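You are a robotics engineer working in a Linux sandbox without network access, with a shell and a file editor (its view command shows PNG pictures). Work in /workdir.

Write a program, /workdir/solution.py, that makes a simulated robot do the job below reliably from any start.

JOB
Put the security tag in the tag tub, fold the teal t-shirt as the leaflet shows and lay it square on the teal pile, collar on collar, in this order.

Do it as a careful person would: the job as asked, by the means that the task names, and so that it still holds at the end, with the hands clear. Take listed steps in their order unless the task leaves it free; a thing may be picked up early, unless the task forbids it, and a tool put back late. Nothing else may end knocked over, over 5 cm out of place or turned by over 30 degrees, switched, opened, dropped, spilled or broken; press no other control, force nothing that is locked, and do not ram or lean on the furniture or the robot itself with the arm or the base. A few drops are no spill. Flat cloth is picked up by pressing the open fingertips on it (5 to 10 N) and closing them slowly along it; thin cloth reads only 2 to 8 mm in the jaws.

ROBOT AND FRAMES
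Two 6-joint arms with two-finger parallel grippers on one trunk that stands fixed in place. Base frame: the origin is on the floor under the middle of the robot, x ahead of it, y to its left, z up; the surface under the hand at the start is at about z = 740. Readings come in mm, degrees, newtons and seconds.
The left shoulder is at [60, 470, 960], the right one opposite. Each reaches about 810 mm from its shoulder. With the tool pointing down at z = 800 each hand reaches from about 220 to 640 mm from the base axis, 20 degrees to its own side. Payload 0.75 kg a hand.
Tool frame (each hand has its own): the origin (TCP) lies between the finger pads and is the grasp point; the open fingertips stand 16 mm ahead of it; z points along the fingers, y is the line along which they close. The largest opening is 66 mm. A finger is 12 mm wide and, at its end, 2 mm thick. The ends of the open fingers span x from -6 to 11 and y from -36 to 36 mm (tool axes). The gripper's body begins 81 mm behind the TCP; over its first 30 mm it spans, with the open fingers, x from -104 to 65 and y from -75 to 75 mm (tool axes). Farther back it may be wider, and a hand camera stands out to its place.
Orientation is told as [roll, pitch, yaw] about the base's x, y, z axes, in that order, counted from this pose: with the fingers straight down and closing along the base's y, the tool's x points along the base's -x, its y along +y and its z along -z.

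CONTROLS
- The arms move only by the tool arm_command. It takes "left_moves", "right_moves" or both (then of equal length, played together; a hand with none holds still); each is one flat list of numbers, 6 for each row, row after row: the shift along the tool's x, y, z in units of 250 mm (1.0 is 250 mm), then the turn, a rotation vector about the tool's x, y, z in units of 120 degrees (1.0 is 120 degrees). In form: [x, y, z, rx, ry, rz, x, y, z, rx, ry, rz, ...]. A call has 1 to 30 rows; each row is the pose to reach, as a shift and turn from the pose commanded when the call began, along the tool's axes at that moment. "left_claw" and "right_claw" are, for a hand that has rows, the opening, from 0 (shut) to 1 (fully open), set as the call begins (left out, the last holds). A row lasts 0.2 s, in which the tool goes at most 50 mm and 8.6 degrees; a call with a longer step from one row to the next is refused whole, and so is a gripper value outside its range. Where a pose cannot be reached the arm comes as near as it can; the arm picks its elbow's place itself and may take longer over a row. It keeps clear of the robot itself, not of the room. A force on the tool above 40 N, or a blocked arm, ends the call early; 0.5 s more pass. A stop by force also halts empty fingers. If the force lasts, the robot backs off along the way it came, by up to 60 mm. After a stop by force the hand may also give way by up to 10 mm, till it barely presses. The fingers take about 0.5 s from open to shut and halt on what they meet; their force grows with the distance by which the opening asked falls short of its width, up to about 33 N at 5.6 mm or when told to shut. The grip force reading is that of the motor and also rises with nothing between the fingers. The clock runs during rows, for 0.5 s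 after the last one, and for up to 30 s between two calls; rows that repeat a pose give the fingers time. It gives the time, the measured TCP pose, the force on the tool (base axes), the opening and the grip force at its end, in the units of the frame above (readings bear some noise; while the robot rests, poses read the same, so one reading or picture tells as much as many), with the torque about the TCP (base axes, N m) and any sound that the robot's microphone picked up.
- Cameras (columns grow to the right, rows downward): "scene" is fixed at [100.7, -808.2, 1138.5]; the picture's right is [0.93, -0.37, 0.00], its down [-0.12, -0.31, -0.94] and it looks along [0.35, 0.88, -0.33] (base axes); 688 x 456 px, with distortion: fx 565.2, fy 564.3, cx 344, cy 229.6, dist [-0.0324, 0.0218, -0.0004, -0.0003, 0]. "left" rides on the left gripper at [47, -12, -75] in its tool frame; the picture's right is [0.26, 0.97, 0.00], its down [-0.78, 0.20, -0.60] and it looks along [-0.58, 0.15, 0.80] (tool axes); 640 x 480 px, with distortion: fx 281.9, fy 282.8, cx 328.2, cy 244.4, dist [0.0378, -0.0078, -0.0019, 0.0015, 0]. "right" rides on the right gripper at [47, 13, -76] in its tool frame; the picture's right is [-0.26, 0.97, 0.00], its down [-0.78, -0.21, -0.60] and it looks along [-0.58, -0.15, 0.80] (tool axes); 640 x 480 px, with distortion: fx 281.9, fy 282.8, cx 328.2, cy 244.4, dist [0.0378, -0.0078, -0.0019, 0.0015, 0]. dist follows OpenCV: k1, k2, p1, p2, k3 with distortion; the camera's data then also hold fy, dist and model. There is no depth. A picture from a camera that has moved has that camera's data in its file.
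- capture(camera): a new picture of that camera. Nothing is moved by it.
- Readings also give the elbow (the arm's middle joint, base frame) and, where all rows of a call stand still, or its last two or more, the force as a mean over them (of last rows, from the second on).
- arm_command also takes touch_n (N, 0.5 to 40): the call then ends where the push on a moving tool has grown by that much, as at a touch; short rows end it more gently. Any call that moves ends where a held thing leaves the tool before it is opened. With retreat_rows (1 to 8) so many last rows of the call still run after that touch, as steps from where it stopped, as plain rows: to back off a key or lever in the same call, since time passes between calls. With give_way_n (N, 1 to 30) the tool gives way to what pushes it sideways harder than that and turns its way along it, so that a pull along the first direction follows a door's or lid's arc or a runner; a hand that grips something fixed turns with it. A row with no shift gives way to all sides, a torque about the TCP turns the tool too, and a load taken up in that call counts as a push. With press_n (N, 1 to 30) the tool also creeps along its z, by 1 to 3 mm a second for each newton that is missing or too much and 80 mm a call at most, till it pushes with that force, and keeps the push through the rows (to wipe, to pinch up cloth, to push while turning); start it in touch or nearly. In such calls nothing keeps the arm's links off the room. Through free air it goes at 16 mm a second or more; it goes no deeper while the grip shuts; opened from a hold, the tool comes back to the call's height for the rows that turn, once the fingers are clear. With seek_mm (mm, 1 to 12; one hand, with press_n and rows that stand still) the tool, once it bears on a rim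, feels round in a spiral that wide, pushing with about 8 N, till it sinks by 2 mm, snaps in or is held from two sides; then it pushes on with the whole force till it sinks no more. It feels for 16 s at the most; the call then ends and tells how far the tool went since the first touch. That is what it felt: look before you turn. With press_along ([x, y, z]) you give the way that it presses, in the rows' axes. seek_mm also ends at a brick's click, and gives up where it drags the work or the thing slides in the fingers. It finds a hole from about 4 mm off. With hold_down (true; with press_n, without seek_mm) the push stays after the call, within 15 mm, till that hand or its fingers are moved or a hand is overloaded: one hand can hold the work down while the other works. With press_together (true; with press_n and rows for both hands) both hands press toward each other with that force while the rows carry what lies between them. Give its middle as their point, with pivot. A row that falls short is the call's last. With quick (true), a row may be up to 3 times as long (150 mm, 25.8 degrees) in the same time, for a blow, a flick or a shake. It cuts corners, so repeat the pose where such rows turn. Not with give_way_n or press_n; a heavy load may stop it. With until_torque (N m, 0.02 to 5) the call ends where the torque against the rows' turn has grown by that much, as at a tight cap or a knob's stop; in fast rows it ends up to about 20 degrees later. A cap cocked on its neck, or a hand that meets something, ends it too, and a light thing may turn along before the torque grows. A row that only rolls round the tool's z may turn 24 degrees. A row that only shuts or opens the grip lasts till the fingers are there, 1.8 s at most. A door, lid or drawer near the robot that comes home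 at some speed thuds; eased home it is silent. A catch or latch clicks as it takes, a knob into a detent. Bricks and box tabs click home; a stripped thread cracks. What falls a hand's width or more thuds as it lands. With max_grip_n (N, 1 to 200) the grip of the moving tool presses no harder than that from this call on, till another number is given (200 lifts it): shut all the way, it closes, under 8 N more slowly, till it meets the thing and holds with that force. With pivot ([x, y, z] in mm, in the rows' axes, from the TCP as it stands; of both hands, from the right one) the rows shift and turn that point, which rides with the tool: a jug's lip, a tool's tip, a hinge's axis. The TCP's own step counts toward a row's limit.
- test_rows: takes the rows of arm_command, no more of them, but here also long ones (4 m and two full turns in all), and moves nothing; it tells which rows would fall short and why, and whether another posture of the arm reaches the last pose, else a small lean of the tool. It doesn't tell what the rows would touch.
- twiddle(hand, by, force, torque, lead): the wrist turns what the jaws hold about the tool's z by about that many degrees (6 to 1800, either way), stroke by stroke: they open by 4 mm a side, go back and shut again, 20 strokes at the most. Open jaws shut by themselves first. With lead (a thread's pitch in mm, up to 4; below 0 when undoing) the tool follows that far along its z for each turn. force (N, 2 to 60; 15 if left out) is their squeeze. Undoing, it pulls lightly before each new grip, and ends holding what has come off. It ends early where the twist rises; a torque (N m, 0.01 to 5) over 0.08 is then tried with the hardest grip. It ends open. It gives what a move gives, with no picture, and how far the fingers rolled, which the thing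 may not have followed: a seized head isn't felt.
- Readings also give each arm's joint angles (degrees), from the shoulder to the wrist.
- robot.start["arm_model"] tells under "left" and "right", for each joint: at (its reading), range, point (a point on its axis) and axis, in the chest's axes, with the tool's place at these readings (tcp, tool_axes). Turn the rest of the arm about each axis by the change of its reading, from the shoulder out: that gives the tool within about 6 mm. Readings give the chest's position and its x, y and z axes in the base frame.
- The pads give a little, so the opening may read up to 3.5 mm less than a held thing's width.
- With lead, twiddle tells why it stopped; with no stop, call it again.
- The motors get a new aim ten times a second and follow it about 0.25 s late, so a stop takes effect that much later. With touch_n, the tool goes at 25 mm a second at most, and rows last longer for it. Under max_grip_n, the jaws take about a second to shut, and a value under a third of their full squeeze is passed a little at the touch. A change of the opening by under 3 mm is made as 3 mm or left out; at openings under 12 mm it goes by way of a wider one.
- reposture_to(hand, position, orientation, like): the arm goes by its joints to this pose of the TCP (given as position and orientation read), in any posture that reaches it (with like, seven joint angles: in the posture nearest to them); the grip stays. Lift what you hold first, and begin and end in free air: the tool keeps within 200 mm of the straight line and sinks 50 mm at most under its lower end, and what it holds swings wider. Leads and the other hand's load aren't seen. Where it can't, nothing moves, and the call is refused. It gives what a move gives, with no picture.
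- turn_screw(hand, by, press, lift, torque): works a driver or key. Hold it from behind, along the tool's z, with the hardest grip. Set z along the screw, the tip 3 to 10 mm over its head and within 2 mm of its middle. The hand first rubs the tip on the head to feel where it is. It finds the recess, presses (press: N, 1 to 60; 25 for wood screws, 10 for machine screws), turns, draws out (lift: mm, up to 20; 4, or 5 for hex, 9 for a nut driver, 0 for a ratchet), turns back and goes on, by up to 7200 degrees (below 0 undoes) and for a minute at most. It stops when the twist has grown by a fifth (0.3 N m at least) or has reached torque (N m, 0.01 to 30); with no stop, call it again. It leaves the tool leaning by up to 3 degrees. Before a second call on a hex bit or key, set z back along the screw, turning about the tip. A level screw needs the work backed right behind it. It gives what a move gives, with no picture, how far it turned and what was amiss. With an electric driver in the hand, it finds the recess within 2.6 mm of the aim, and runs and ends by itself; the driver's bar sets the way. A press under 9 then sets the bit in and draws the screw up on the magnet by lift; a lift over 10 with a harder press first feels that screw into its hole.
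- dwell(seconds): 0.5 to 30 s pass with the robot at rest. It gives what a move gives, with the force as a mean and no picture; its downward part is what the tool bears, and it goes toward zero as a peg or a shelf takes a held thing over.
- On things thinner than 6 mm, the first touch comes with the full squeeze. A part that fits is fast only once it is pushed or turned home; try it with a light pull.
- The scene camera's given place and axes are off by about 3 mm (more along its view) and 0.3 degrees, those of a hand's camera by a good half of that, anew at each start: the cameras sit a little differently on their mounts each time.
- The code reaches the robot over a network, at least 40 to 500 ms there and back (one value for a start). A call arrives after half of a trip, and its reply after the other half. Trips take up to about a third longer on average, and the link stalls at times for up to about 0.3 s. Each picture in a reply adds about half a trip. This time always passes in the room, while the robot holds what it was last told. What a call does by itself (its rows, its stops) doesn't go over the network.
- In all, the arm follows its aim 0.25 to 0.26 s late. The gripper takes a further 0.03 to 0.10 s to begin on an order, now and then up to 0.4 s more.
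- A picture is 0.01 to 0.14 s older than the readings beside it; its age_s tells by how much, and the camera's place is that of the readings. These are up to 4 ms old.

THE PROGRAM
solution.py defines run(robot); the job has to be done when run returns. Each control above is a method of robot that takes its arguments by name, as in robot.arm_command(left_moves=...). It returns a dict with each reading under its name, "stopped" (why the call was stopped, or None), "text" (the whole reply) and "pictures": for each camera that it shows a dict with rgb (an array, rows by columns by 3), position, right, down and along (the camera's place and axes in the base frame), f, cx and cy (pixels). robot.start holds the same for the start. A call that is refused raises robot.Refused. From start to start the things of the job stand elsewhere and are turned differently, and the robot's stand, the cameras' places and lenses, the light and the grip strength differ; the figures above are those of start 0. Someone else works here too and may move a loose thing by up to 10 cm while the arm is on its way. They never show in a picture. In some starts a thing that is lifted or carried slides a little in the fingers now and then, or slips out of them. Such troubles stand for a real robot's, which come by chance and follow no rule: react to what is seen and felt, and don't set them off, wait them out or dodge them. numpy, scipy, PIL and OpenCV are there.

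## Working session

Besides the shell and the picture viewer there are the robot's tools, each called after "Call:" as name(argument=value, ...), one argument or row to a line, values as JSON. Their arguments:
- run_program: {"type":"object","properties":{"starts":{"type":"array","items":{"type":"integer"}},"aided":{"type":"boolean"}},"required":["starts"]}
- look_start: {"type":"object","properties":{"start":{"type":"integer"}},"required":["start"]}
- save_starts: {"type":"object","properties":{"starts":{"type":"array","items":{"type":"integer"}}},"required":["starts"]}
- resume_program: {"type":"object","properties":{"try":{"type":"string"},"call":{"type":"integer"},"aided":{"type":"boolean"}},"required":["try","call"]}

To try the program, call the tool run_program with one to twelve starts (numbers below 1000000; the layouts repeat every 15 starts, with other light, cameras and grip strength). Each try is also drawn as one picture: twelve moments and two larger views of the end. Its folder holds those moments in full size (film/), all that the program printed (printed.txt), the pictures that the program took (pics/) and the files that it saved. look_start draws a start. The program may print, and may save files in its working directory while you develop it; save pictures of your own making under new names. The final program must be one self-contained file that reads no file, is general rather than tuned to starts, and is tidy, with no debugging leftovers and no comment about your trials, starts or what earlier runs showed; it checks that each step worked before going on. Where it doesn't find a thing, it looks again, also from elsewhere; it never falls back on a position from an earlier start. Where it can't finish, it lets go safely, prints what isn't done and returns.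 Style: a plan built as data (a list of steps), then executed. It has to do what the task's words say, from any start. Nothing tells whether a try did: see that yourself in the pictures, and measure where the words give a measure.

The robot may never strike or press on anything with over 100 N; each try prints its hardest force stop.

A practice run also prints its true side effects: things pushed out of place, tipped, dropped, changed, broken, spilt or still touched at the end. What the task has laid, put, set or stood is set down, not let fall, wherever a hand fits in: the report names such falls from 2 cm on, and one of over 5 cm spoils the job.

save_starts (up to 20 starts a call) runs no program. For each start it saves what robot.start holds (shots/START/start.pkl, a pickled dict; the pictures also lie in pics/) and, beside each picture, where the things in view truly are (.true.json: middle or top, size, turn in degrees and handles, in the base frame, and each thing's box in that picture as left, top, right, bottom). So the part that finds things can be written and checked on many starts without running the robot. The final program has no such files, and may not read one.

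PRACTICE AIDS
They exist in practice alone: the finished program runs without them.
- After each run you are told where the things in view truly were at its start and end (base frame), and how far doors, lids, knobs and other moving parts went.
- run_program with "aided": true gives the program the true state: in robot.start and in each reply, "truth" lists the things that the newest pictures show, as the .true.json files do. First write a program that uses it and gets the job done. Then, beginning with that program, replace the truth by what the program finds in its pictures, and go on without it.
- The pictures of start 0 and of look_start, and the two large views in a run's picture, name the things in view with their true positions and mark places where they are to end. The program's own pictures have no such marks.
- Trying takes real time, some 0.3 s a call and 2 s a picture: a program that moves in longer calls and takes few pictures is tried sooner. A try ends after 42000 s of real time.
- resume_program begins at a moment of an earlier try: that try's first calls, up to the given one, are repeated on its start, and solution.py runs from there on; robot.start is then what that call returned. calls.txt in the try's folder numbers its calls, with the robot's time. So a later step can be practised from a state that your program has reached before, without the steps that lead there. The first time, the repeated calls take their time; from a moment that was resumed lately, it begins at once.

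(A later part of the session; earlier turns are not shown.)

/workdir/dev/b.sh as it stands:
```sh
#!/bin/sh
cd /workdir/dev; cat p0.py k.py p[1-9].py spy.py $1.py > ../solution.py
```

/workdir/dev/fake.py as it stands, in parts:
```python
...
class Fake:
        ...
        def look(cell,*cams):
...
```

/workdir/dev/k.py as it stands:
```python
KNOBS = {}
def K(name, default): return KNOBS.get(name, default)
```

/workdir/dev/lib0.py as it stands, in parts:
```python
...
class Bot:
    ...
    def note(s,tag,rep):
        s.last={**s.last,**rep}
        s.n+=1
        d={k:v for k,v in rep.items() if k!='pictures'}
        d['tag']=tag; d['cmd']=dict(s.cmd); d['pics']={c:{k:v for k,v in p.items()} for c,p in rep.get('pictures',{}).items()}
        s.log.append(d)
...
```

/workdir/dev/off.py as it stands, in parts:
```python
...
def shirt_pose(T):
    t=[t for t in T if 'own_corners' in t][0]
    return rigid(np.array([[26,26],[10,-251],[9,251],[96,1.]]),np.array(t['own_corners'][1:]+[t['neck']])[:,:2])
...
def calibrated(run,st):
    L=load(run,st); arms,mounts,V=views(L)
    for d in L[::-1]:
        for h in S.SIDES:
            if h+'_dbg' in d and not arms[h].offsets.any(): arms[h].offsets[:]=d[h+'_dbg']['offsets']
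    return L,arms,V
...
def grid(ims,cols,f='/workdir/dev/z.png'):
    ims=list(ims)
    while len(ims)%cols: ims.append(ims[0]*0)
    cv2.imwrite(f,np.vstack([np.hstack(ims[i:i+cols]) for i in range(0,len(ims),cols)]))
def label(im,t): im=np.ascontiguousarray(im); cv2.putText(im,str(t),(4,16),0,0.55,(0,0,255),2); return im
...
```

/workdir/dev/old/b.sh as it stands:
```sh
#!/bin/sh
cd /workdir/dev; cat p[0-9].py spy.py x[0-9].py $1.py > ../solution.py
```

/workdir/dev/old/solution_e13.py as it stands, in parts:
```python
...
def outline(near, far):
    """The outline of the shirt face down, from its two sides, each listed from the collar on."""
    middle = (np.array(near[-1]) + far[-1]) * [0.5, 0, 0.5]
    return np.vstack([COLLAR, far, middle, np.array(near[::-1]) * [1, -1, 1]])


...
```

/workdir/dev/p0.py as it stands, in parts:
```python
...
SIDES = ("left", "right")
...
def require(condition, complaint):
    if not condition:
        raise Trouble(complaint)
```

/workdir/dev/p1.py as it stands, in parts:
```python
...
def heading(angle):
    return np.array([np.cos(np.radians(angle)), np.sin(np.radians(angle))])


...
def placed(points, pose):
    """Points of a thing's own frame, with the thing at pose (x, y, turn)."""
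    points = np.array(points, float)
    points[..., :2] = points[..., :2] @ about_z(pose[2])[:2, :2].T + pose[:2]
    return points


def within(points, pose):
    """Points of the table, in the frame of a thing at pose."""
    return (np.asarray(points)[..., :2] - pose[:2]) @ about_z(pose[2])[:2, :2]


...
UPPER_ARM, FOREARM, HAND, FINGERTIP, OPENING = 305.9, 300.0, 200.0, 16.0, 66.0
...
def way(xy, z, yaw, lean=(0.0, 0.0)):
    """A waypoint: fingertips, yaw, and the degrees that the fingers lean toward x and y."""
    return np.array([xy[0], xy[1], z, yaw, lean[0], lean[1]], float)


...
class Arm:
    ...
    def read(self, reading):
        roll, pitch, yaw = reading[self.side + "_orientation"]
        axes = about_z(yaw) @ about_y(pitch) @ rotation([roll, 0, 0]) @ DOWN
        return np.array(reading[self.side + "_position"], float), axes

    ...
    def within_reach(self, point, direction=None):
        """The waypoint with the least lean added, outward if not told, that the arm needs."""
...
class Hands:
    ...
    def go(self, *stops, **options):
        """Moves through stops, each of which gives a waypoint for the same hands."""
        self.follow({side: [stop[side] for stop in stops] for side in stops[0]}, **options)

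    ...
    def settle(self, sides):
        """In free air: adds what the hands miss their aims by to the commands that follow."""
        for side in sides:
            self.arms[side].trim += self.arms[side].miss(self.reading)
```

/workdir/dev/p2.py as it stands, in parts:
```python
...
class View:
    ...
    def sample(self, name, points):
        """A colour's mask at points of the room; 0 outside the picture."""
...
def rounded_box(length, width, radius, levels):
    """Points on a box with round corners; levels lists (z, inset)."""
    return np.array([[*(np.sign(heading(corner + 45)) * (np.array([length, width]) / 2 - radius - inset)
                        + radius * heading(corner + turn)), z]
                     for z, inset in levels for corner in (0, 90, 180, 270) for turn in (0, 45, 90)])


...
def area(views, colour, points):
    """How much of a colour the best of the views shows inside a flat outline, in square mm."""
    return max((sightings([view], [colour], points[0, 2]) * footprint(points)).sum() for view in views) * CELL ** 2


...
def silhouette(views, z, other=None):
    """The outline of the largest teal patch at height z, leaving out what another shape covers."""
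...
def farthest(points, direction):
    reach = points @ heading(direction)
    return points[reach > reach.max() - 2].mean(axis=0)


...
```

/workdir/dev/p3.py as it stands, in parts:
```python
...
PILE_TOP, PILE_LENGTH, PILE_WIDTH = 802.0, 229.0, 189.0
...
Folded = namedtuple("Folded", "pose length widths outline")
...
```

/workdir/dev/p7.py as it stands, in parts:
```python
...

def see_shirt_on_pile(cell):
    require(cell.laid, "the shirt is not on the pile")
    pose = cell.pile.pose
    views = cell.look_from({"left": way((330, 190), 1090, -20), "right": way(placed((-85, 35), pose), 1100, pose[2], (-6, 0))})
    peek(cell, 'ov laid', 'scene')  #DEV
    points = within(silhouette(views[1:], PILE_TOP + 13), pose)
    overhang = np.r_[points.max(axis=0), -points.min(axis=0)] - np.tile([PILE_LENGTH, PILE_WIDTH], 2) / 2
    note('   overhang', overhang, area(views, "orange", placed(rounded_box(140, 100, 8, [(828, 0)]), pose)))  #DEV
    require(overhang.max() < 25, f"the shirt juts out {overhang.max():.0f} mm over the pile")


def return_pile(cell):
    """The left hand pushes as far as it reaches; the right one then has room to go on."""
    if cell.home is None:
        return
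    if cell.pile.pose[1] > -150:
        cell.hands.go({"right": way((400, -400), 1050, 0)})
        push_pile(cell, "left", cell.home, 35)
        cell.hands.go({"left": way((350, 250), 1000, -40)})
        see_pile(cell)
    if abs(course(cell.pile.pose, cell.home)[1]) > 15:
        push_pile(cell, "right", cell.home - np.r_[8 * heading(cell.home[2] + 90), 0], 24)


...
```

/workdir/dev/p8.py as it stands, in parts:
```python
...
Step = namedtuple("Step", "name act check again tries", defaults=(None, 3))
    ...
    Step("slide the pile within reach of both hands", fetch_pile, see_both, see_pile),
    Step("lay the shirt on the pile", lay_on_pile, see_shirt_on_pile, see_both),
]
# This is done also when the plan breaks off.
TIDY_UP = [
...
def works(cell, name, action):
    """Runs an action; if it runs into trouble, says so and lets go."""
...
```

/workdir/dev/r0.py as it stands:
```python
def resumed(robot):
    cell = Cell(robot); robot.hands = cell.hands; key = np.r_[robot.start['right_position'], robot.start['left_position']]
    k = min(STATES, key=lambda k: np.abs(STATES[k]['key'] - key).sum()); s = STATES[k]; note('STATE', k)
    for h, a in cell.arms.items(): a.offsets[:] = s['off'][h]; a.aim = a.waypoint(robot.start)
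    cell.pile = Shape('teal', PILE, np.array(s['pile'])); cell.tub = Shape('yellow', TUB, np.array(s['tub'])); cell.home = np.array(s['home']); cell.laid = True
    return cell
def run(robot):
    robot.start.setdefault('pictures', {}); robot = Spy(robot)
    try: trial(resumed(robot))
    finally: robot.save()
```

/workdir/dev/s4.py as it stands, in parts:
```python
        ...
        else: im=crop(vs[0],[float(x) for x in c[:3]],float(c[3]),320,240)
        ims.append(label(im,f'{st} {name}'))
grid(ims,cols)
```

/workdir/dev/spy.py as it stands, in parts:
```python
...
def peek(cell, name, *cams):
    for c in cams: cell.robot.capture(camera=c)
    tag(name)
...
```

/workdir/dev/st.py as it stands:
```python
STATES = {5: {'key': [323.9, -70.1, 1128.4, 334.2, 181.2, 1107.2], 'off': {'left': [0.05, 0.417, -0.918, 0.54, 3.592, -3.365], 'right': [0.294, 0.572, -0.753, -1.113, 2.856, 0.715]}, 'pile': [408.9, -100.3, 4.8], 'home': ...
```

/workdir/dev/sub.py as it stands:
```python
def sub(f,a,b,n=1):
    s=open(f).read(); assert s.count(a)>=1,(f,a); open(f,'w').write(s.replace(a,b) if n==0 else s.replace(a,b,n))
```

Call:
resume_program(
  try="019_start7",
  call=131,
  aided=true,
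)

```text
start 7: the program ran to its end; ended at 291 s after 24 calls; force stops 0; side effects: wj pile was pushed out of place; picture: runs/021_start7/film.png
truly, at the start (base frame, mm): security tag middle [335.0, 352.0, 751.0], turned 105.0 degrees; tag tub top [326.0, -330.0, 744.0], turned -89.0 degrees; teal t-shirt middle [489.0, 132.0, 744.0], its own corners (two of the hem, then the upper outer ends) [[277.0, 289.0, 746.0], [581.0, 155.0, 747.0], [613.0, -121.0, 742.0], [524.0, 374.0, 741.0]], the middle of its top edge [654.0, 142.0, 742.0], 75% lying open; tag tub middle [326.0, -330.0, 760.0], turned -89.0 degrees; folded teal t-shirt middle [558.0, -319.0, 792.0], turned -107.0 degrees; folded teal t-shirt middle [563.0, -319.0, 771.0], turned -106.0 degrees; folded teal t-shirt middle [556.0, -321.0, 750.0], turned -109.0 degrees
truly, at the end (base frame, mm): security tag middle [328.0, -336.0, 755.0], turned 137.0 degrees; tag tub top [326.0, -330.0, 744.0], turned -89.0 degrees; teal t-shirt middle [510.0, -102.0, 815.0], its own corners (two of the hem, then the upper outer ends) [[538.0, -64.0, 816.0], [593.0, -87.0, 812.0], [566.0, -98.0, 812.0], [561.0, -36.0, 803.0]], the middle of its top edge [617.0, -47.0, 802.0], 30% lying open; folded teal t-shirt middle [512.0, -103.0, 792.0], turned -48.0 degrees; folded teal t-shirt middle [512.0, -97.0, 771.0], turned -47.0 degrees; folded teal t-shirt middle [512.0, -103.0, 750.0], turned -49.0 degrees; tag tub middle [326.0, -330.0, 760.0], turned -89.0 degrees
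```

Call:
resume_program(
  try="019_start12",
  call=135,
  aided=true,
)

```text
start 12: the program ran to its end; ended at 302 s after 24 calls; force stops 0; side effects: wj pile was pushed out of place; picture: runs/022_start12/film.png
truly, at the start (base frame, mm): security tag middle [410.0, 323.0, 751.0], turned 26.0 degrees; tag tub top [264.0, -344.0, 744.0], turned -95.0 degrees; teal t-shirt middle [431.0, 1.0, 744.0], its own corners (two of the hem, then the upper outer ends) [[221.0, 162.0, 745.0], [522.0, 23.0, 747.0], [551.0, -254.0, 743.0], [469.0, 242.0, 741.0]], the middle of its top edge [596.0, 8.0, 742.0], 75% lying open; tag tub middle [264.0, -344.0, 760.0], turned -95.0 degrees; folded teal t-shirt middle [482.0, -482.0, 792.0], turned -73.0 degrees; folded teal t-shirt middle [486.0, -475.0, 771.0], turned -72.0 degrees
truly, at the end (base frame, mm): security tag middle [256.0, -347.0, 755.0], turned 45.0 degrees; tag tub top [264.0, -344.0, 744.0], turned -95.0 degrees; teal t-shirt middle [410.0, -114.0, 814.0], its own corners (two of the hem, then the upper outer ends) [[458.0, -78.0, 814.0], [488.0, -150.0, 811.0], [493.0, -110.0, 808.0], [482.0, -114.0, 816.0]], the middle of its top edge [529.0, -98.0, 804.0], 31% lying open; folded teal t-shirt middle [416.0, -113.0, 792.0], turned -87.0 degrees; folded teal t-shirt middle [423.0, -106.0, 771.0], turned -84.0 degrees; folded teal t-shirt middle [418.0, -111.0, 750.0], turned -86.0 degrees
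```

```bash
cd /workdir/dev; cat > s16.py <<'E'
from off import *
# s16.py tags cols RUN:START ... : every tagged view in the pile's frame, with truth
names=sys.argv[1].replace('_',' ').split(','); ims=[]
for a in sys.argv[3:]:
    run,st=map(int,a.split(':')); L,arms,V=calibrated(run,st); F={}
    for d in L:
        for t in d.get('truth',[]):
            if 'folded' in t['name']: F[round((t['centre'][2]-750)/21)]=t
            if 'own_corners' in t: T=t
        for name in set(names)&set(d.get('tags',[])):
            P=np.array([*F[2]['centre'][:2],F[2]['yaw']+90]); C=S.own(np.array(T['corners']+[T['neck']],float),P); c=C[:4][np.argsort(np.arctan2(C[:4,1],C[:4,0]))]
            print(st,name,' '.join(str(x.round().astype(int)) for x in c),'neck',C[4].round(),'W',round(np.ptp(c[:,1])),'top',T['top_z']-802)
            v=[v for v in V if v.cam=='right' and v.n<=d['n']][-1]; v.masks['rgb']=v.rgb[:,:,::-1].copy()
            X,Y=np.meshgrid(np.arange(145,-135,-1.),np.arange(135,-135,-1.),indexing='ij')
            im=np.ascontiguousarray(v.sample('rgb',S.placed(np.dstack([X,Y,np.full_like(X,815)]),P)).astype(np.uint8))
            cv2.rectangle(im,(135-94,145-114),(135+94,145+114),(0,0,255),1); cv2.rectangle(im,(135-109,145-129),(135+109,145+129),(0,200,255),1)
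            for c in C: cv2.circle(im,(int(135-c[1]),int(145-c[0])),2,(255,0,255),-1)
            ims.append(label(im,f'{st} {name}'))
grid(ims,int(sys.argv[2]))
E
python3 s16.py ov_laid 3 20:5 21:7 22:12; grep -h -B5 "#### pat" ../runs/02[012]*/notes.txt | grep " t=" | cut -c1-150
```

```text
5 ov laid [-114  -83] [  76 -121] [100  85] [-109   80] neck [111. -11.] W 206 top 34.0
5 ov laid [-113  -86] [ 97 -96] [100  86] [-109   78] neck [111. -10.] W 182 top 35.0
5 ov laid [-110  -88] [  91 -105] [104  81] [-110   75] neck [112. -10.] W 186 top 38.0
7 ov laid [-108  -79] [  99 -116] [106 106] [-104   87] neck [114. -29.] W 222 top 34.0
7 ov laid [-110  -77] [  96 -112] [110  86] [-103   89] neck [115. -31.] W 201 top 34.0
7 ov laid [-108  -79] [  98 -108] [109  89] [-104   88] neck [116. -29.] W 197 top 33.0
12 ov laid [-105  -98] [ 106 -116] [ 91 101] [-114   92] neck [112.   6.] W 217 top 31.0
12 ov laid [-103 -100] [ 111 -100] [ 89 101] [-115   92] neck [113.   7.] W 201 top 33.0
12 ov laid [-100 -101] [114 -88] [ 86 102] [-115   92] neck [114.   9.] W 202 top 33.0
  6 t=300.8 w=24 r n=7 at=[ 491.8 -191.   802.3  -85.4   -0.6   11.6] miss=[-3.1  3.  -1.4] F=[-9.8 -7.9  1.6] g=40.0 gf=0.1 
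 16 t=317.4 w=99 r n=8 at=[ 489.4 -178.6  803.5  -85.1   -0.3   11.4] miss=[-1.6  2.4 -2.6] F=[-9. -7.  3.] g=40.0 gf=0.1 
  6 t=267.6 w=21 r n=7 at=[ 624.2 -130.4  791.   -50.1   10.1   19.3] miss=[-1.8  9.9  9.9] F=[ 4.8 -0.2 -4.4] g=39.8 gf=0.0 
 16 t=282.7 w=88 r n=9 at=[ 630.4 -139.6  796.9  -51.7   10.8   18.6] miss=[-15.5  28.2   3.9] F=[-6.  -9.8 -3.8] g=40.0 gf=0.2 
  6 t=280.6 w=24 r n=7 at=[ 502.3 -188.1  801.2  -81.9   -1.8   11.8] miss=[-1.8  2.9 -0.2] F=[-11.9  -7.5   1.5] g=40.1 gf=0.0 
 16 t=294.1 w=82 r n=8 at=[ 501.9 -184.1  803.2  -81.9   -1.3   11.4] miss=[-3.1 10.7 -2.3] F=[-9.7 -9.5  3.2] g=40.1 gf=0.1 
```

View /workdir/dev/z.png

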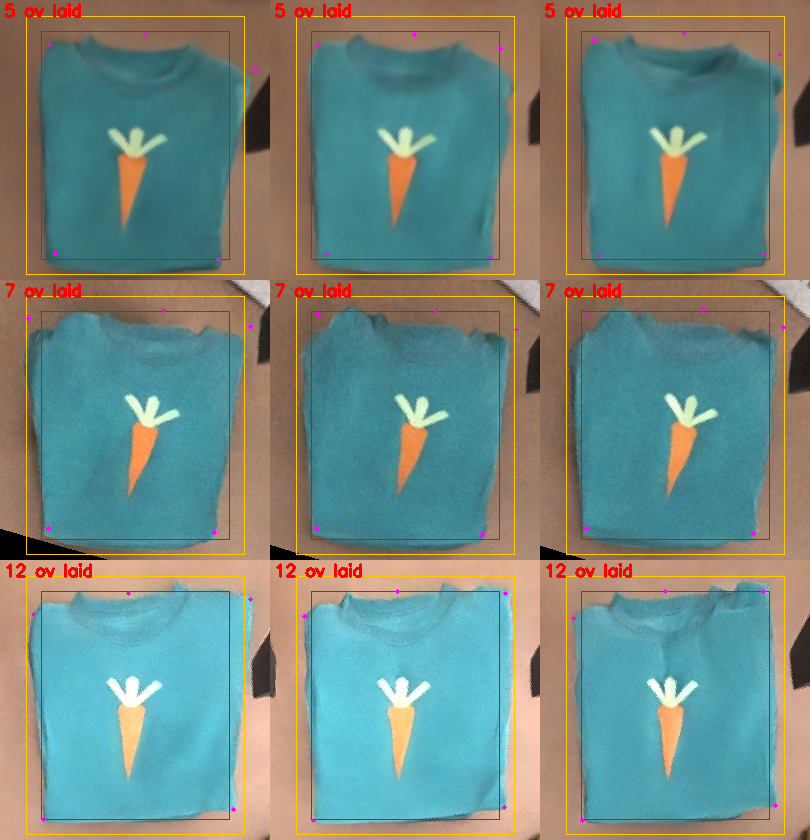

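```bash
cd /workdir/dev; cat > /tmp/e.py <<'E'
from sub import sub
s=open('p7.py').read(); a=s.index('def see_shirt_on_pile'); b=s.index('def return_pile')
s=s[:a]+'''def look_down_on_pile(cell):
    """How far cloth juts out over the pile's front, left, back and right; keeps its outline."""
    pose = cell.pile.pose
    cell.hands.go({"left": way((330, 190), 1090, -20), "right": way(placed((-85, 35), pose), 1100, pose[2], (-6, 0))},
                  opening=OPENING)
    cell.views = cell.look("right")
    peek(cell, 'ov laid')  #DEV
    cell.folded = cell.folded._replace(outline=silhouette(cell.views, PILE_TOP + 13))
    note('   overhang', overhang(cell), area(cell.views, "orange", placed(rounded_box(140, 100, 8, [(828, 0)]), pose)))  #DEV


def overhang(cell):
    points = within(cell.folded.outline, cell.pile.pose)
    return (np.abs(points) - [PILE_LENGTH / 2, PILE_WIDTH / 2]).max()


def see_shirt_on_pile(cell):
    require(cell.laid, "the shirt is not on the pile")
    look_down_on_pile(cell)
    require(overhang(cell) < 60, "the shirt hangs off the pile")


def pat_side(cell, side, sign):
    """Pushes in what juts out over one side of the pile; tells whether anything did."""
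    hands, pose = cell.hands, cell.pile.pose
    ahead, out = farthest(within(cell.folded.outline, pose), 90 * sign) * [1, sign]
    if out < PILE_WIDTH / 2 + K('jut', 8):
        return False

    def stop(half, up):
        point = way(placed((np.clip(ahead, -80, 80), sign * half), pose), PILE_TOP + up, pose[2] - 90,
                    10 * heading(pose[2] - 90 * sign))
        return {side: cell.arms[side].within_reach(point)}

    hands.go(stop(out + 35, 110), stop(out + 30, 10), opening=30)
    hands.settle([side])
    hands.go(stop(out + 20, -1), stop(K('pat', 88), -1), step=10)
    hands.go(stop(out + 20, 0), stop(out + 35, 110), step=25)
    return True


def square_up(cell):
    for _ in range(3):
        if not any([pat_side(cell, "left", 1), pat_side(cell, "right", -1)]):
            return
        look_down_on_pile(cell)


def see_shirt_square(cell):
    require(overhang(cell) < 17, f"the shirt juts out {overhang(cell):.0f} mm over the pile")


'''+s[b:]
s=s.replace('''    """How far cloth juts out over the pile's front, left, back and right; keeps its outline."""\n''','')
open('p7.py','w').write(s)
sub('p8.py','''see_shirt_on_pile, see_both),
''','''see_shirt_on_pile, see_both),
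    Step("pat it square", square_up, see_shirt_square, tries=1),
''')
E
PYTHONPATH=. python3 /tmp/e.py
cat > r10.py <<'E'
def trial(cell):
    cell.folded = Folded(0, 0, 0, 0)
    for f in (see_shirt_on_pile, square_up, see_shirt_square): works(cell, 'a', f)
E
cat st.py r0.py r10.py > e15.py; ./b.sh e15
```

```text
(no output)
```

Call:
resume_program(
  try="019_start5",
  call=128,
  aided=true,
)

```text
start 5: the program ran to its end; ended at 331 s after 18 calls; force stops 0; side effects: wj pile was pushed out of place; picture: runs/023_start5/film.png
truly, at the start (base frame, mm): security tag middle [388.0, 349.0, 751.0], turned -172.0 degrees; tag tub top [242.0, -412.0, 744.0], turned -84.0 degrees; teal t-shirt middle [414.0, 80.0, 744.0], its own corners (two of the hem, then the upper outer ends) [[212.0, 250.0, 746.0], [506.0, 97.0, 747.0], [522.0, -181.0, 743.0], [463.0, 318.0, 741.0]], the middle of its top edge [579.0, 79.0, 742.0], 75% lying open; folded teal t-shirt middle [447.0, -402.0, 792.0], turned -76.0 degrees; folded teal t-shirt middle [452.0, -393.0, 771.0], turned -75.0 degrees; folded teal t-shirt middle [449.0, -399.0, 750.0], turned -77.0 degrees; tag tub middle [242.0, -412.0, 760.0], turned -84.0 degrees; folding leaflet middle [738.0, -92.0, 873.0], turned -89.0 degrees
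truly, at the end (base frame, mm): security tag middle [244.0, -414.0, 755.0], turned 143.0 degrees; tag tub top [242.0, -412.0, 744.0], turned -84.0 degrees; teal t-shirt middle [398.0, -102.0, 815.0], its own corners (two of the hem, then the upper outer ends) [[467.0, -48.0, 809.0], [480.0, -143.0, 809.0], [464.0, -82.0, 808.0], [476.0, -118.0, 813.0]], the middle of its top edge [514.0, -80.0, 804.0], 29% lying open; folded teal t-shirt middle [405.0, -95.0, 792.0], turned -78.0 degrees; folded teal t-shirt middle [422.0, -94.0, 771.0], turned -84.0 degrees; folded teal t-shirt middle [418.0, -100.0, 750.0], turned -86.0 degrees
a: the shirt juts out 19 mm over the pile
```

Call:
resume_program(
  try="019_start7",
  call=131,
  aided=true,
)

```text
start 7: the program ran to its end; ended at 304 s after 21 calls; force stops 0; side effects: wj pile was pushed out of place; picture: runs/024_start7/film.png
truly, at the start (base frame, mm): security tag middle [335.0, 352.0, 751.0], turned 105.0 degrees; tag tub top [326.0, -330.0, 744.0], turned -89.0 degrees; teal t-shirt middle [489.0, 132.0, 744.0], its own corners (two of the hem, then the upper outer ends) [[277.0, 289.0, 746.0], [581.0, 155.0, 747.0], [613.0, -121.0, 742.0], [524.0, 374.0, 741.0]], the middle of its top edge [654.0, 142.0, 742.0], 75% lying open; tag tub middle [326.0, -330.0, 760.0], turned -89.0 degrees; folded teal t-shirt middle [558.0, -319.0, 792.0], turned -107.0 degrees; folded teal t-shirt middle [563.0, -319.0, 771.0], turned -106.0 degrees; folded teal t-shirt middle [556.0, -321.0, 750.0], turned -109.0 degrees
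truly, at the end (base frame, mm): security tag middle [328.0, -336.0, 755.0], turned 137.0 degrees; tag tub top [326.0, -330.0, 744.0], turned -89.0 degrees; teal t-shirt middle [473.0, -106.0, 814.0], its own corners (two of the hem, then the upper outer ends) [[502.0, -68.0, 815.0], [557.0, -93.0, 812.0], [529.0, -103.0, 812.0], [525.0, -39.0, 803.0]], the middle of its top edge [581.0, -55.0, 803.0], 31% lying open; folded teal t-shirt middle [477.0, -105.0, 792.0], turned -50.0 degrees; folded teal t-shirt middle [510.0, -95.0, 771.0], turned -48.0 degrees; folded teal t-shirt middle [510.0, -101.0, 750.0], turned -50.0 degrees; tag tub middle [326.0, -330.0, 760.0], turned -89.0 degrees
a: the shirt juts out 37 mm over the pile
```

Call:
resume_program(
  try="019_start12",
  call=135,
  aided=true,
)

```text
start 12: the program ran to its end; ended at 292 s after 10 calls; force stops 0; side effects: wj pile was pushed out of place; picture: runs/025_start12/film.png
truly, at the start (base frame, mm): security tag middle [410.0, 323.0, 751.0], turned 26.0 degrees; tag tub top [264.0, -344.0, 744.0], turned -95.0 degrees; teal t-shirt middle [431.0, 1.0, 744.0], its own corners (two of the hem, then the upper outer ends) [[221.0, 162.0, 745.0], [522.0, 23.0, 747.0], [551.0, -254.0, 743.0], [469.0, 242.0, 741.0]], the middle of its top edge [596.0, 8.0, 742.0], 75% lying open; tag tub middle [264.0, -344.0, 760.0], turned -95.0 degrees; folded teal t-shirt middle [482.0, -482.0, 792.0], turned -73.0 degrees; folded teal t-shirt middle [486.0, -475.0, 771.0], turned -72.0 degrees
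truly, at the end (base frame, mm): security tag middle [256.0, -347.0, 755.0], turned 45.0 degrees; tag tub top [264.0, -344.0, 744.0], turned -95.0 degrees; teal t-shirt middle [401.0, -105.0, 814.0], its own corners (two of the hem, then the upper outer ends) [[442.0, -60.0, 813.0], [486.0, -132.0, 809.0], [482.0, -88.0, 803.0], [473.0, -93.0, 813.0]], the middle of its top edge [516.0, -69.0, 804.0], 32% lying open; folded teal t-shirt middle [408.0, -101.0, 792.0], turned -77.0 degrees; folded teal t-shirt middle [419.0, -95.0, 771.0], turned -80.0 degrees; folded teal t-shirt middle [414.0, -98.0, 750.0], turned -82.0 degrees; tag tub middle [264.0, -344.0, 760.0], turned -95.0 degrees
```

```bash
cd /workdir/dev; python3 s16.py ov_laid 5 23:5 24:7 25:12; grep -h overhang ../runs/02[345]*/notes.txt | cut -c1-17 | tr '\n' ' '; grep " t=" ../runs/024*/notes.txt | cut -c1-130 | head -12
```

```text
5 ov laid [-114  -83] [  76 -121] [100  85] [-109   80] neck [111. -11.] W 206 top 34.0
5 ov laid [-113  -85] [ 95 -97] [99 87] [-110   79] neck [110.  -9.] W 184 top 36.0
5 ov laid [-113  -84] [ 94 -96] [105  81] [-110   80] neck [110.  -9.] W 177 top 36.0
5 ov laid [-113  -84] [ 94 -96] [103  82] [-111   80] neck [110.  -8.] W 178 top 35.0
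7 ov laid [-108  -79] [  99 -116] [106 106] [-104   87] neck [114. -29.] W 222 top 34.0
7 ov laid [-108  -79] [  94 -111] [104  98] [-106   87] neck [113. -26.] W 210 top 33.0
7 ov laid [-111  -81] [  93 -113] [103 101] [-107   85] neck [113. -29.] W 214 top 33.0
7 ov laid [-112  -80] [  92 -113] [103 100] [-107   87] neck [112. -29.] W 213 top 33.0
12 ov laid [-105  -98] [ 106 -116] [ 91 101] [-114   92] neck [112.   6.] W 217 top 31.0
12 ov laid [-104  -99] [ 102 -104] [90 96] [-116   93] neck [112.   7.] W 200 top 34.0
   overhang 21.43    overhang 12.79    overhang 12.79    overhang 19.36    overhang 15.44    overhang 26.68    overhang 33.24    overhang 36.86    overhang 21.40    overhang 15.27   1 t=260.1 w=1 l n=1 at=[ 329.8  191.6 1096.6  -19.9    0.4   -0.8] miss=[ 0.3 -1.8 -6.7] F=[-8.6  6.5 -5.7] g=65.8 gf=0.0 
  1 t=260.1 w=1 r n=1 at=[ 419.4 -123.2 1105.3   40.7    2.4    7.8] miss=[ 0.3 -0.7 -5.3] F=[-3.4 -2.9 -5.4] g=65.8 gf=0.1 
  3 t=263.4 w=5 l n=10 at=[468.3  49.1 820.8 -49.6   6.4  -7.9] miss=[-2.7  2.6 -8.9] F=[-0.6 -0.4  3. ] g=29.6 gf=0.1 
  4 t=265.6 w=23 l n=7 at=[501.6  15.5 801.4 -48.8   7.6  -8.6] miss=[-3.1 -2.3 -0.4] F=[-15.5  16.    1.1] g=29.6 gf=0.1 
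  5 t=267.8 w=40 l n=7 at=[461.3  56.9 905.9 -49.4   6.3  -7.2] miss=[ 1.1 -1.3  6.2] F=[ 1.2 -1.  -5.7] g=29.6 gf=0.1 
  6 t=271.8 w=43 r n=15 at=[ 660.6 -141.7  825.8  -48.5   16.8   21.2] miss=[ -6.3  -8.7 -13.7] F=[-19.2  -8.5   0.9] g=29.9 gf=0.
  7 t=274.2 w=70 r n=8 at=[ 620.6 -119.2  791.   -50.    11.2   18.3] miss=[0.9 6.1 9.9] F=[ 4.6  0.5 -5.1] g=29.9 gf=0.1 
  8 t=276.4 w=88 r n=7 at=[ 654.2 -156.6  903.8  -49.7   19.3   21.2] miss=[3.1 1.9 8.1] F=[ 4.2  2.8 -5. ] g=29.9 gf=0.1 
  9 t=279.8 w=91 l n=13 at=[ 329.6  193.7 1088.   -19.9    0.5   -0.3] miss=[ 0.6 -3.6  2.1] F=[ 8.8 -8.1  5. ] g=65.8 gf=0.0 
  9 t=279.8 w=91 r n=13 at=[ 413.7 -131.4 1089.9   40.     1.1    6.2] miss=[ 5.6  7.4 10.4] F=[-2.1 -3.2 -5.8] g=65.8 gf=0.0 
 11 t=283.0 w=95 l n=10 at=[441.9  48.  811.4 -49.4   6.7  -7.7] miss=[-1.1 -2.1  0.6] F=[ 1.3 -0.7  3.3] g=29.6 gf=0.1 
 12 t=285.4 w=118 l n=8 at=[482.1  -1.5 802.3 -49.3   7.6  -8.4] miss=[-0.8  0.1 -1.3] F=[-15.1  16.7   1.1] g=29.9 gf=0.3 
```

View /workdir/dev/z.png

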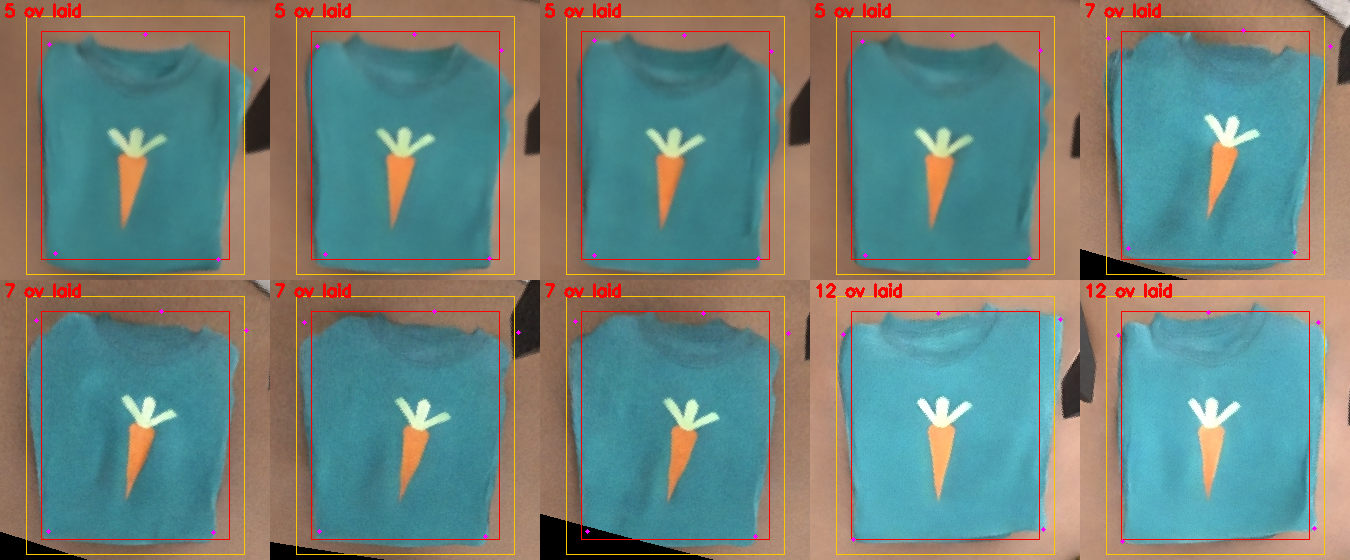

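```bash
cd /workdir/dev; cat > /tmp/e.py <<'E'
from sub import sub
s=open('p7.py').read(); a=s.index('def pat_side'); b=s.index('def see_shirt_square')
s=s[:a]+'''def square_up(cell):
    """Pats both sides at once where the shirt juts out most, just above the top of the pile."""
    hands, pose = cell.hands, cell.pile.pose

    def stop(ahead, half, up=K('patz', 4)):
        return {side: cell.arms[side].within_reach(way(
            placed((ahead, sign * half), pose), PILE_TOP + up, pose[2] - 90, 16 * heading(pose[2] - 90 * sign)))
            for side, sign in zip(SIDES, (1, -1))}

    for allowed in (9, 12, 14):
        points = within(cell.folded.outline, pose)
        ahead, out = farthest(np.c_[points[:, 0], np.abs(points[:, 1])], 90)
        if out < PILE_WIDTH / 2 + allowed:
            return
        ahead = np.clip(ahead, -75, 75)
        hands.go(stop(ahead, out + 40, 110), stop(ahead, out + 40), stop(ahead, out + 15), opening=30)
        hands.settle(SIDES)
        hands.go(stop(ahead, K('pat', 92)), step=10)
        hands.go(stop(ahead, out + 20, 12), stop(ahead, out + 40, 110), step=25)
        look_down_on_pile(cell)


'''+s[b:]
open('p7.py','w').write(s)
sub('s16.py',"T['top_z']-802)","T['top_z']-802,'pile',P.astype(int),'low',np.r_[S.own(np.array(F[0]['centre'],float),P),F[0]['yaw']-F[2]['yaw']].round() if 0 in F else '')")
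E
PYTHONPATH=. python3 /tmp/e.py; ./b.sh e15; python3 s16.py ov_laid 3 20:5 21:7 22:12 | sed 's/ov laid.*W/W/'
```

```text
5 W 206 top 34.0 pile [ 417 -101    4] low [1. 1. 0.]
5 W 182 top 35.0 pile [415 -98   6] low [ 3. -2. -2.]
5 W 186 top 38.0 pile [ 417 -100    3] low [ 2. -6. -2.]
7 W 222 top 34.0 pile [509 -96  42] low [-2. -5. -2.]
7 W 201 top 34.0 pile [508 -96  42] low [-1. -6. -2.]
7 W 197 top 33.0 pile [ 512 -103   42] low [ 0.  0. -1.]
12 W 217 top 31.0 pile [ 413 -102    8] low [2. 4. 0.]
12 W 201 top 33.0 pile [ 413 -102    8] low [2. 4. 0.]
12 W 202 top 33.0 pile [ 416 -113    3] low [2. 2. 1.]
```

Call:
resume_program(
  try="019_start5",
  call=128,
  aided=true,
)

```text
start 5: the program ran to its end; ended at 306 s after 7 calls; force stops 0; side effects: wj pile was pushed out of place; picture: runs/026_start5/film.png
truly, at the start (base frame, mm): security tag middle [388.0, 349.0, 751.0], turned -172.0 degrees; tag tub top [242.0, -412.0, 744.0], turned -84.0 degrees; teal t-shirt middle [414.0, 80.0, 744.0], its own corners (two of the hem, then the upper outer ends) [[212.0, 250.0, 746.0], [506.0, 97.0, 747.0], [522.0, -181.0, 743.0], [463.0, 318.0, 741.0]], the middle of its top edge [579.0, 79.0, 742.0], 75% lying open; folded teal t-shirt middle [447.0, -402.0, 792.0], turned -76.0 degrees; folded teal t-shirt middle [452.0, -393.0, 771.0], turned -75.0 degrees; folded teal t-shirt middle [449.0, -399.0, 750.0], turned -77.0 degrees; tag tub middle [242.0, -412.0, 760.0], turned -84.0 degrees; folding leaflet middle [738.0, -92.0, 873.0], turned -89.0 degrees
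truly, at the end (base frame, mm): security tag middle [244.0, -414.0, 755.0], turned 143.0 degrees; tag tub top [242.0, -412.0, 744.0], turned -84.0 degrees; teal t-shirt middle [410.0, -107.0, 815.0], its own corners (two of the hem, then the upper outer ends) [[486.0, -66.0, 809.0], [485.0, -159.0, 815.0], [478.0, -99.0, 808.0], [484.0, -136.0, 813.0]], the middle of its top edge [527.0, -104.0, 804.0], 29% lying open; folded teal t-shirt middle [417.0, -101.0, 792.0], turned -86.0 degrees; folded teal t-shirt middle [422.0, -94.0, 771.0], turned -84.0 degrees; folded teal t-shirt middle [418.0, -100.0, 750.0], turned -86.0 degrees
```

Call:
resume_program(
  try="019_start7",
  call=131,
  aided=true,
)

```text
start 7: the program ran to its end; ended at 272 s after 7 calls; force stops 0; side effects: wj pile was pushed out of place; picture: runs/027_start7/film.png
truly, at the start (base frame, mm): security tag middle [335.0, 352.0, 751.0], turned 105.0 degrees; tag tub top [326.0, -330.0, 744.0], turned -89.0 degrees; teal t-shirt middle [489.0, 132.0, 744.0], its own corners (two of the hem, then the upper outer ends) [[277.0, 289.0, 746.0], [581.0, 155.0, 747.0], [613.0, -121.0, 742.0], [524.0, 374.0, 741.0]], the middle of its top edge [654.0, 142.0, 742.0], 75% lying open; tag tub middle [326.0, -330.0, 760.0], turned -89.0 degrees; folded teal t-shirt middle [558.0, -319.0, 792.0], turned -107.0 degrees; folded teal t-shirt middle [563.0, -319.0, 771.0], turned -106.0 degrees; folded teal t-shirt middle [556.0, -321.0, 750.0], turned -109.0 degrees
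truly, at the end (base frame, mm): security tag middle [328.0, -336.0, 755.0], turned 137.0 degrees; tag tub top [326.0, -330.0, 744.0], turned -89.0 degrees; teal t-shirt middle [507.0, -95.0, 815.0], its own corners (two of the hem, then the upper outer ends) [[535.0, -57.0, 816.0], [590.0, -80.0, 812.0], [563.0, -90.0, 812.0], [558.0, -29.0, 803.0]], the middle of its top edge [614.0, -41.0, 802.0], 31% lying open; folded teal t-shirt middle [507.0, -95.0, 792.0], turned -48.0 degrees; folded teal t-shirt middle [511.0, -95.0, 771.0], turned -48.0 degrees; folded teal t-shirt middle [511.0, -101.0, 750.0], turned -50.0 degrees; tag tub middle [326.0, -330.0, 760.0], turned -89.0 degrees
```

Call:
resume_program(
  try="019_start12",
  call=135,
  aided=true,
)

```text
start 12: the program ran to its end; ended at 285 s after 7 calls; force stops 0; side effects: wj pile was pushed out of place; picture: runs/028_start12/film.png
truly, at the start (base frame, mm): security tag middle [410.0, 323.0, 751.0], turned 26.0 degrees; tag tub top [264.0, -344.0, 744.0], turned -95.0 degrees; teal t-shirt middle [431.0, 1.0, 744.0], its own corners (two of the hem, then the upper outer ends) [[221.0, 162.0, 745.0], [522.0, 23.0, 747.0], [551.0, -254.0, 743.0], [469.0, 242.0, 741.0]], the middle of its top edge [596.0, 8.0, 742.0], 75% lying open; tag tub middle [264.0, -344.0, 760.0], turned -95.0 degrees; folded teal t-shirt middle [482.0, -482.0, 792.0], turned -73.0 degrees; folded teal t-shirt middle [486.0, -475.0, 771.0], turned -72.0 degrees
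truly, at the end (base frame, mm): security tag middle [256.0, -347.0, 755.0], turned 45.0 degrees; tag tub top [264.0, -344.0, 744.0], turned -95.0 degrees; teal t-shirt middle [406.0, -105.0, 814.0], its own corners (two of the hem, then the upper outer ends) [[452.0, -63.0, 813.0], [488.0, -141.0, 809.0], [488.0, -97.0, 804.0], [479.0, -101.0, 813.0]], the middle of its top edge [524.0, -80.0, 804.0], 32% lying open; folded teal t-shirt middle [413.0, -102.0, 792.0], turned -82.0 degrees; folded teal t-shirt middle [419.0, -95.0, 771.0], turned -80.0 degrees; folded teal t-shirt middle [414.0, -98.0, 750.0], turned -82.0 degrees
```

```bash
cd /workdir/dev; python3 s16.py ov_laid 5 26:5 27:7 28:12; grep -h overhang ../runs/02[678]*/notes.txt | cut -c1-17 | tr '\n' ' '; grep " t=" ../runs/027*/notes.txt | cut -c1-130 | sed -n 3,8p
```

```text
5 ov laid [-114  -83] [  76 -121] [100  85] [-109   80] neck [111. -11.] W 206 top 34.0 pile [ 417 -101    4] low [1. 1. 0.]
5 ov laid [-114  -84] [100 -97] [100  86] [-109   80] neck [110. -11.] W 183 top 36.0 pile [ 417 -101    4] low [1. 1. 0.]
7 ov laid [-108  -79] [  99 -116] [106 106] [-104   87] neck [114. -29.] W 222 top 34.0 pile [509 -96  42] low [-2. -5. -2.]
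7 ov laid [-108  -79] [  91 -120] [105  95] [-102   87] neck [116. -31.] W 215 top 35.0 pile [507 -95  42] low [-1. -7. -2.]
12 ov laid [-105  -98] [ 106 -116] [ 91 101] [-114   92] neck [112.   6.] W 217 top 31.0 pile [ 413 -102    8] low [2. 4. 0.]
12 ov laid [-104 -100] [ 110 -103] [90 98] [-114   92] neck [113.   6.] W 202 top 33.0 pile [ 413 -102    8] low [2. 4. 0.]
   overhang 21.26    overhang 11.46    overhang 15.44    overhang 10.30    overhang 20.64    overhang 13.05   3 t=264.6 w=5 l n=16 at=[483.8  43.7 815.1 -48.8  10.5 -12.4] miss=[-4.3 -0.  -9.1] F=[-11.2  11.1   0.8] g=29.6 gf=0.1 
  3 t=264.6 w=5 r n=16 at=[ 645.  -132.6  819.8  -48.5   11.2   25.2] miss=[ -5.2 -11.5 -13.8] F=[-23.5 -10.6   0.2] g=29.9 gf=0.0
  4 t=266.2 w=17 l n=4 at=[500.8  19.7 806.3 -49.5  10.3 -12.1] miss=[-0.9 -0.  -0.3] F=[-13.7  13.8   1.9] g=29.6 gf=0.1 
  4 t=266.2 w=17 r n=4 at=[ 623.5 -130.4  797.3  -50.1    7.8   23.3] miss=[-4.3 10.1  8.7] F=[-3.3 -3.1 -3.9] g=29.9 gf=0.1 
  5 t=268.4 w=33 l n=7 at=[460.3  60.2 906.  -50.3   9.9 -11.7] miss=[2.7 2.7 6. ] F=[-0.1 -1.2 -6.1] g=29.6 gf=0.0 
  5 t=268.4 w=33 r n=7 at=[ 653.9 -167.5  903.1  -49.9   16.1   26.1] miss=[2.  4.4 9. ] F=[ 1.7  0.5 -5.8] g=29.9 gf=0.1 
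```

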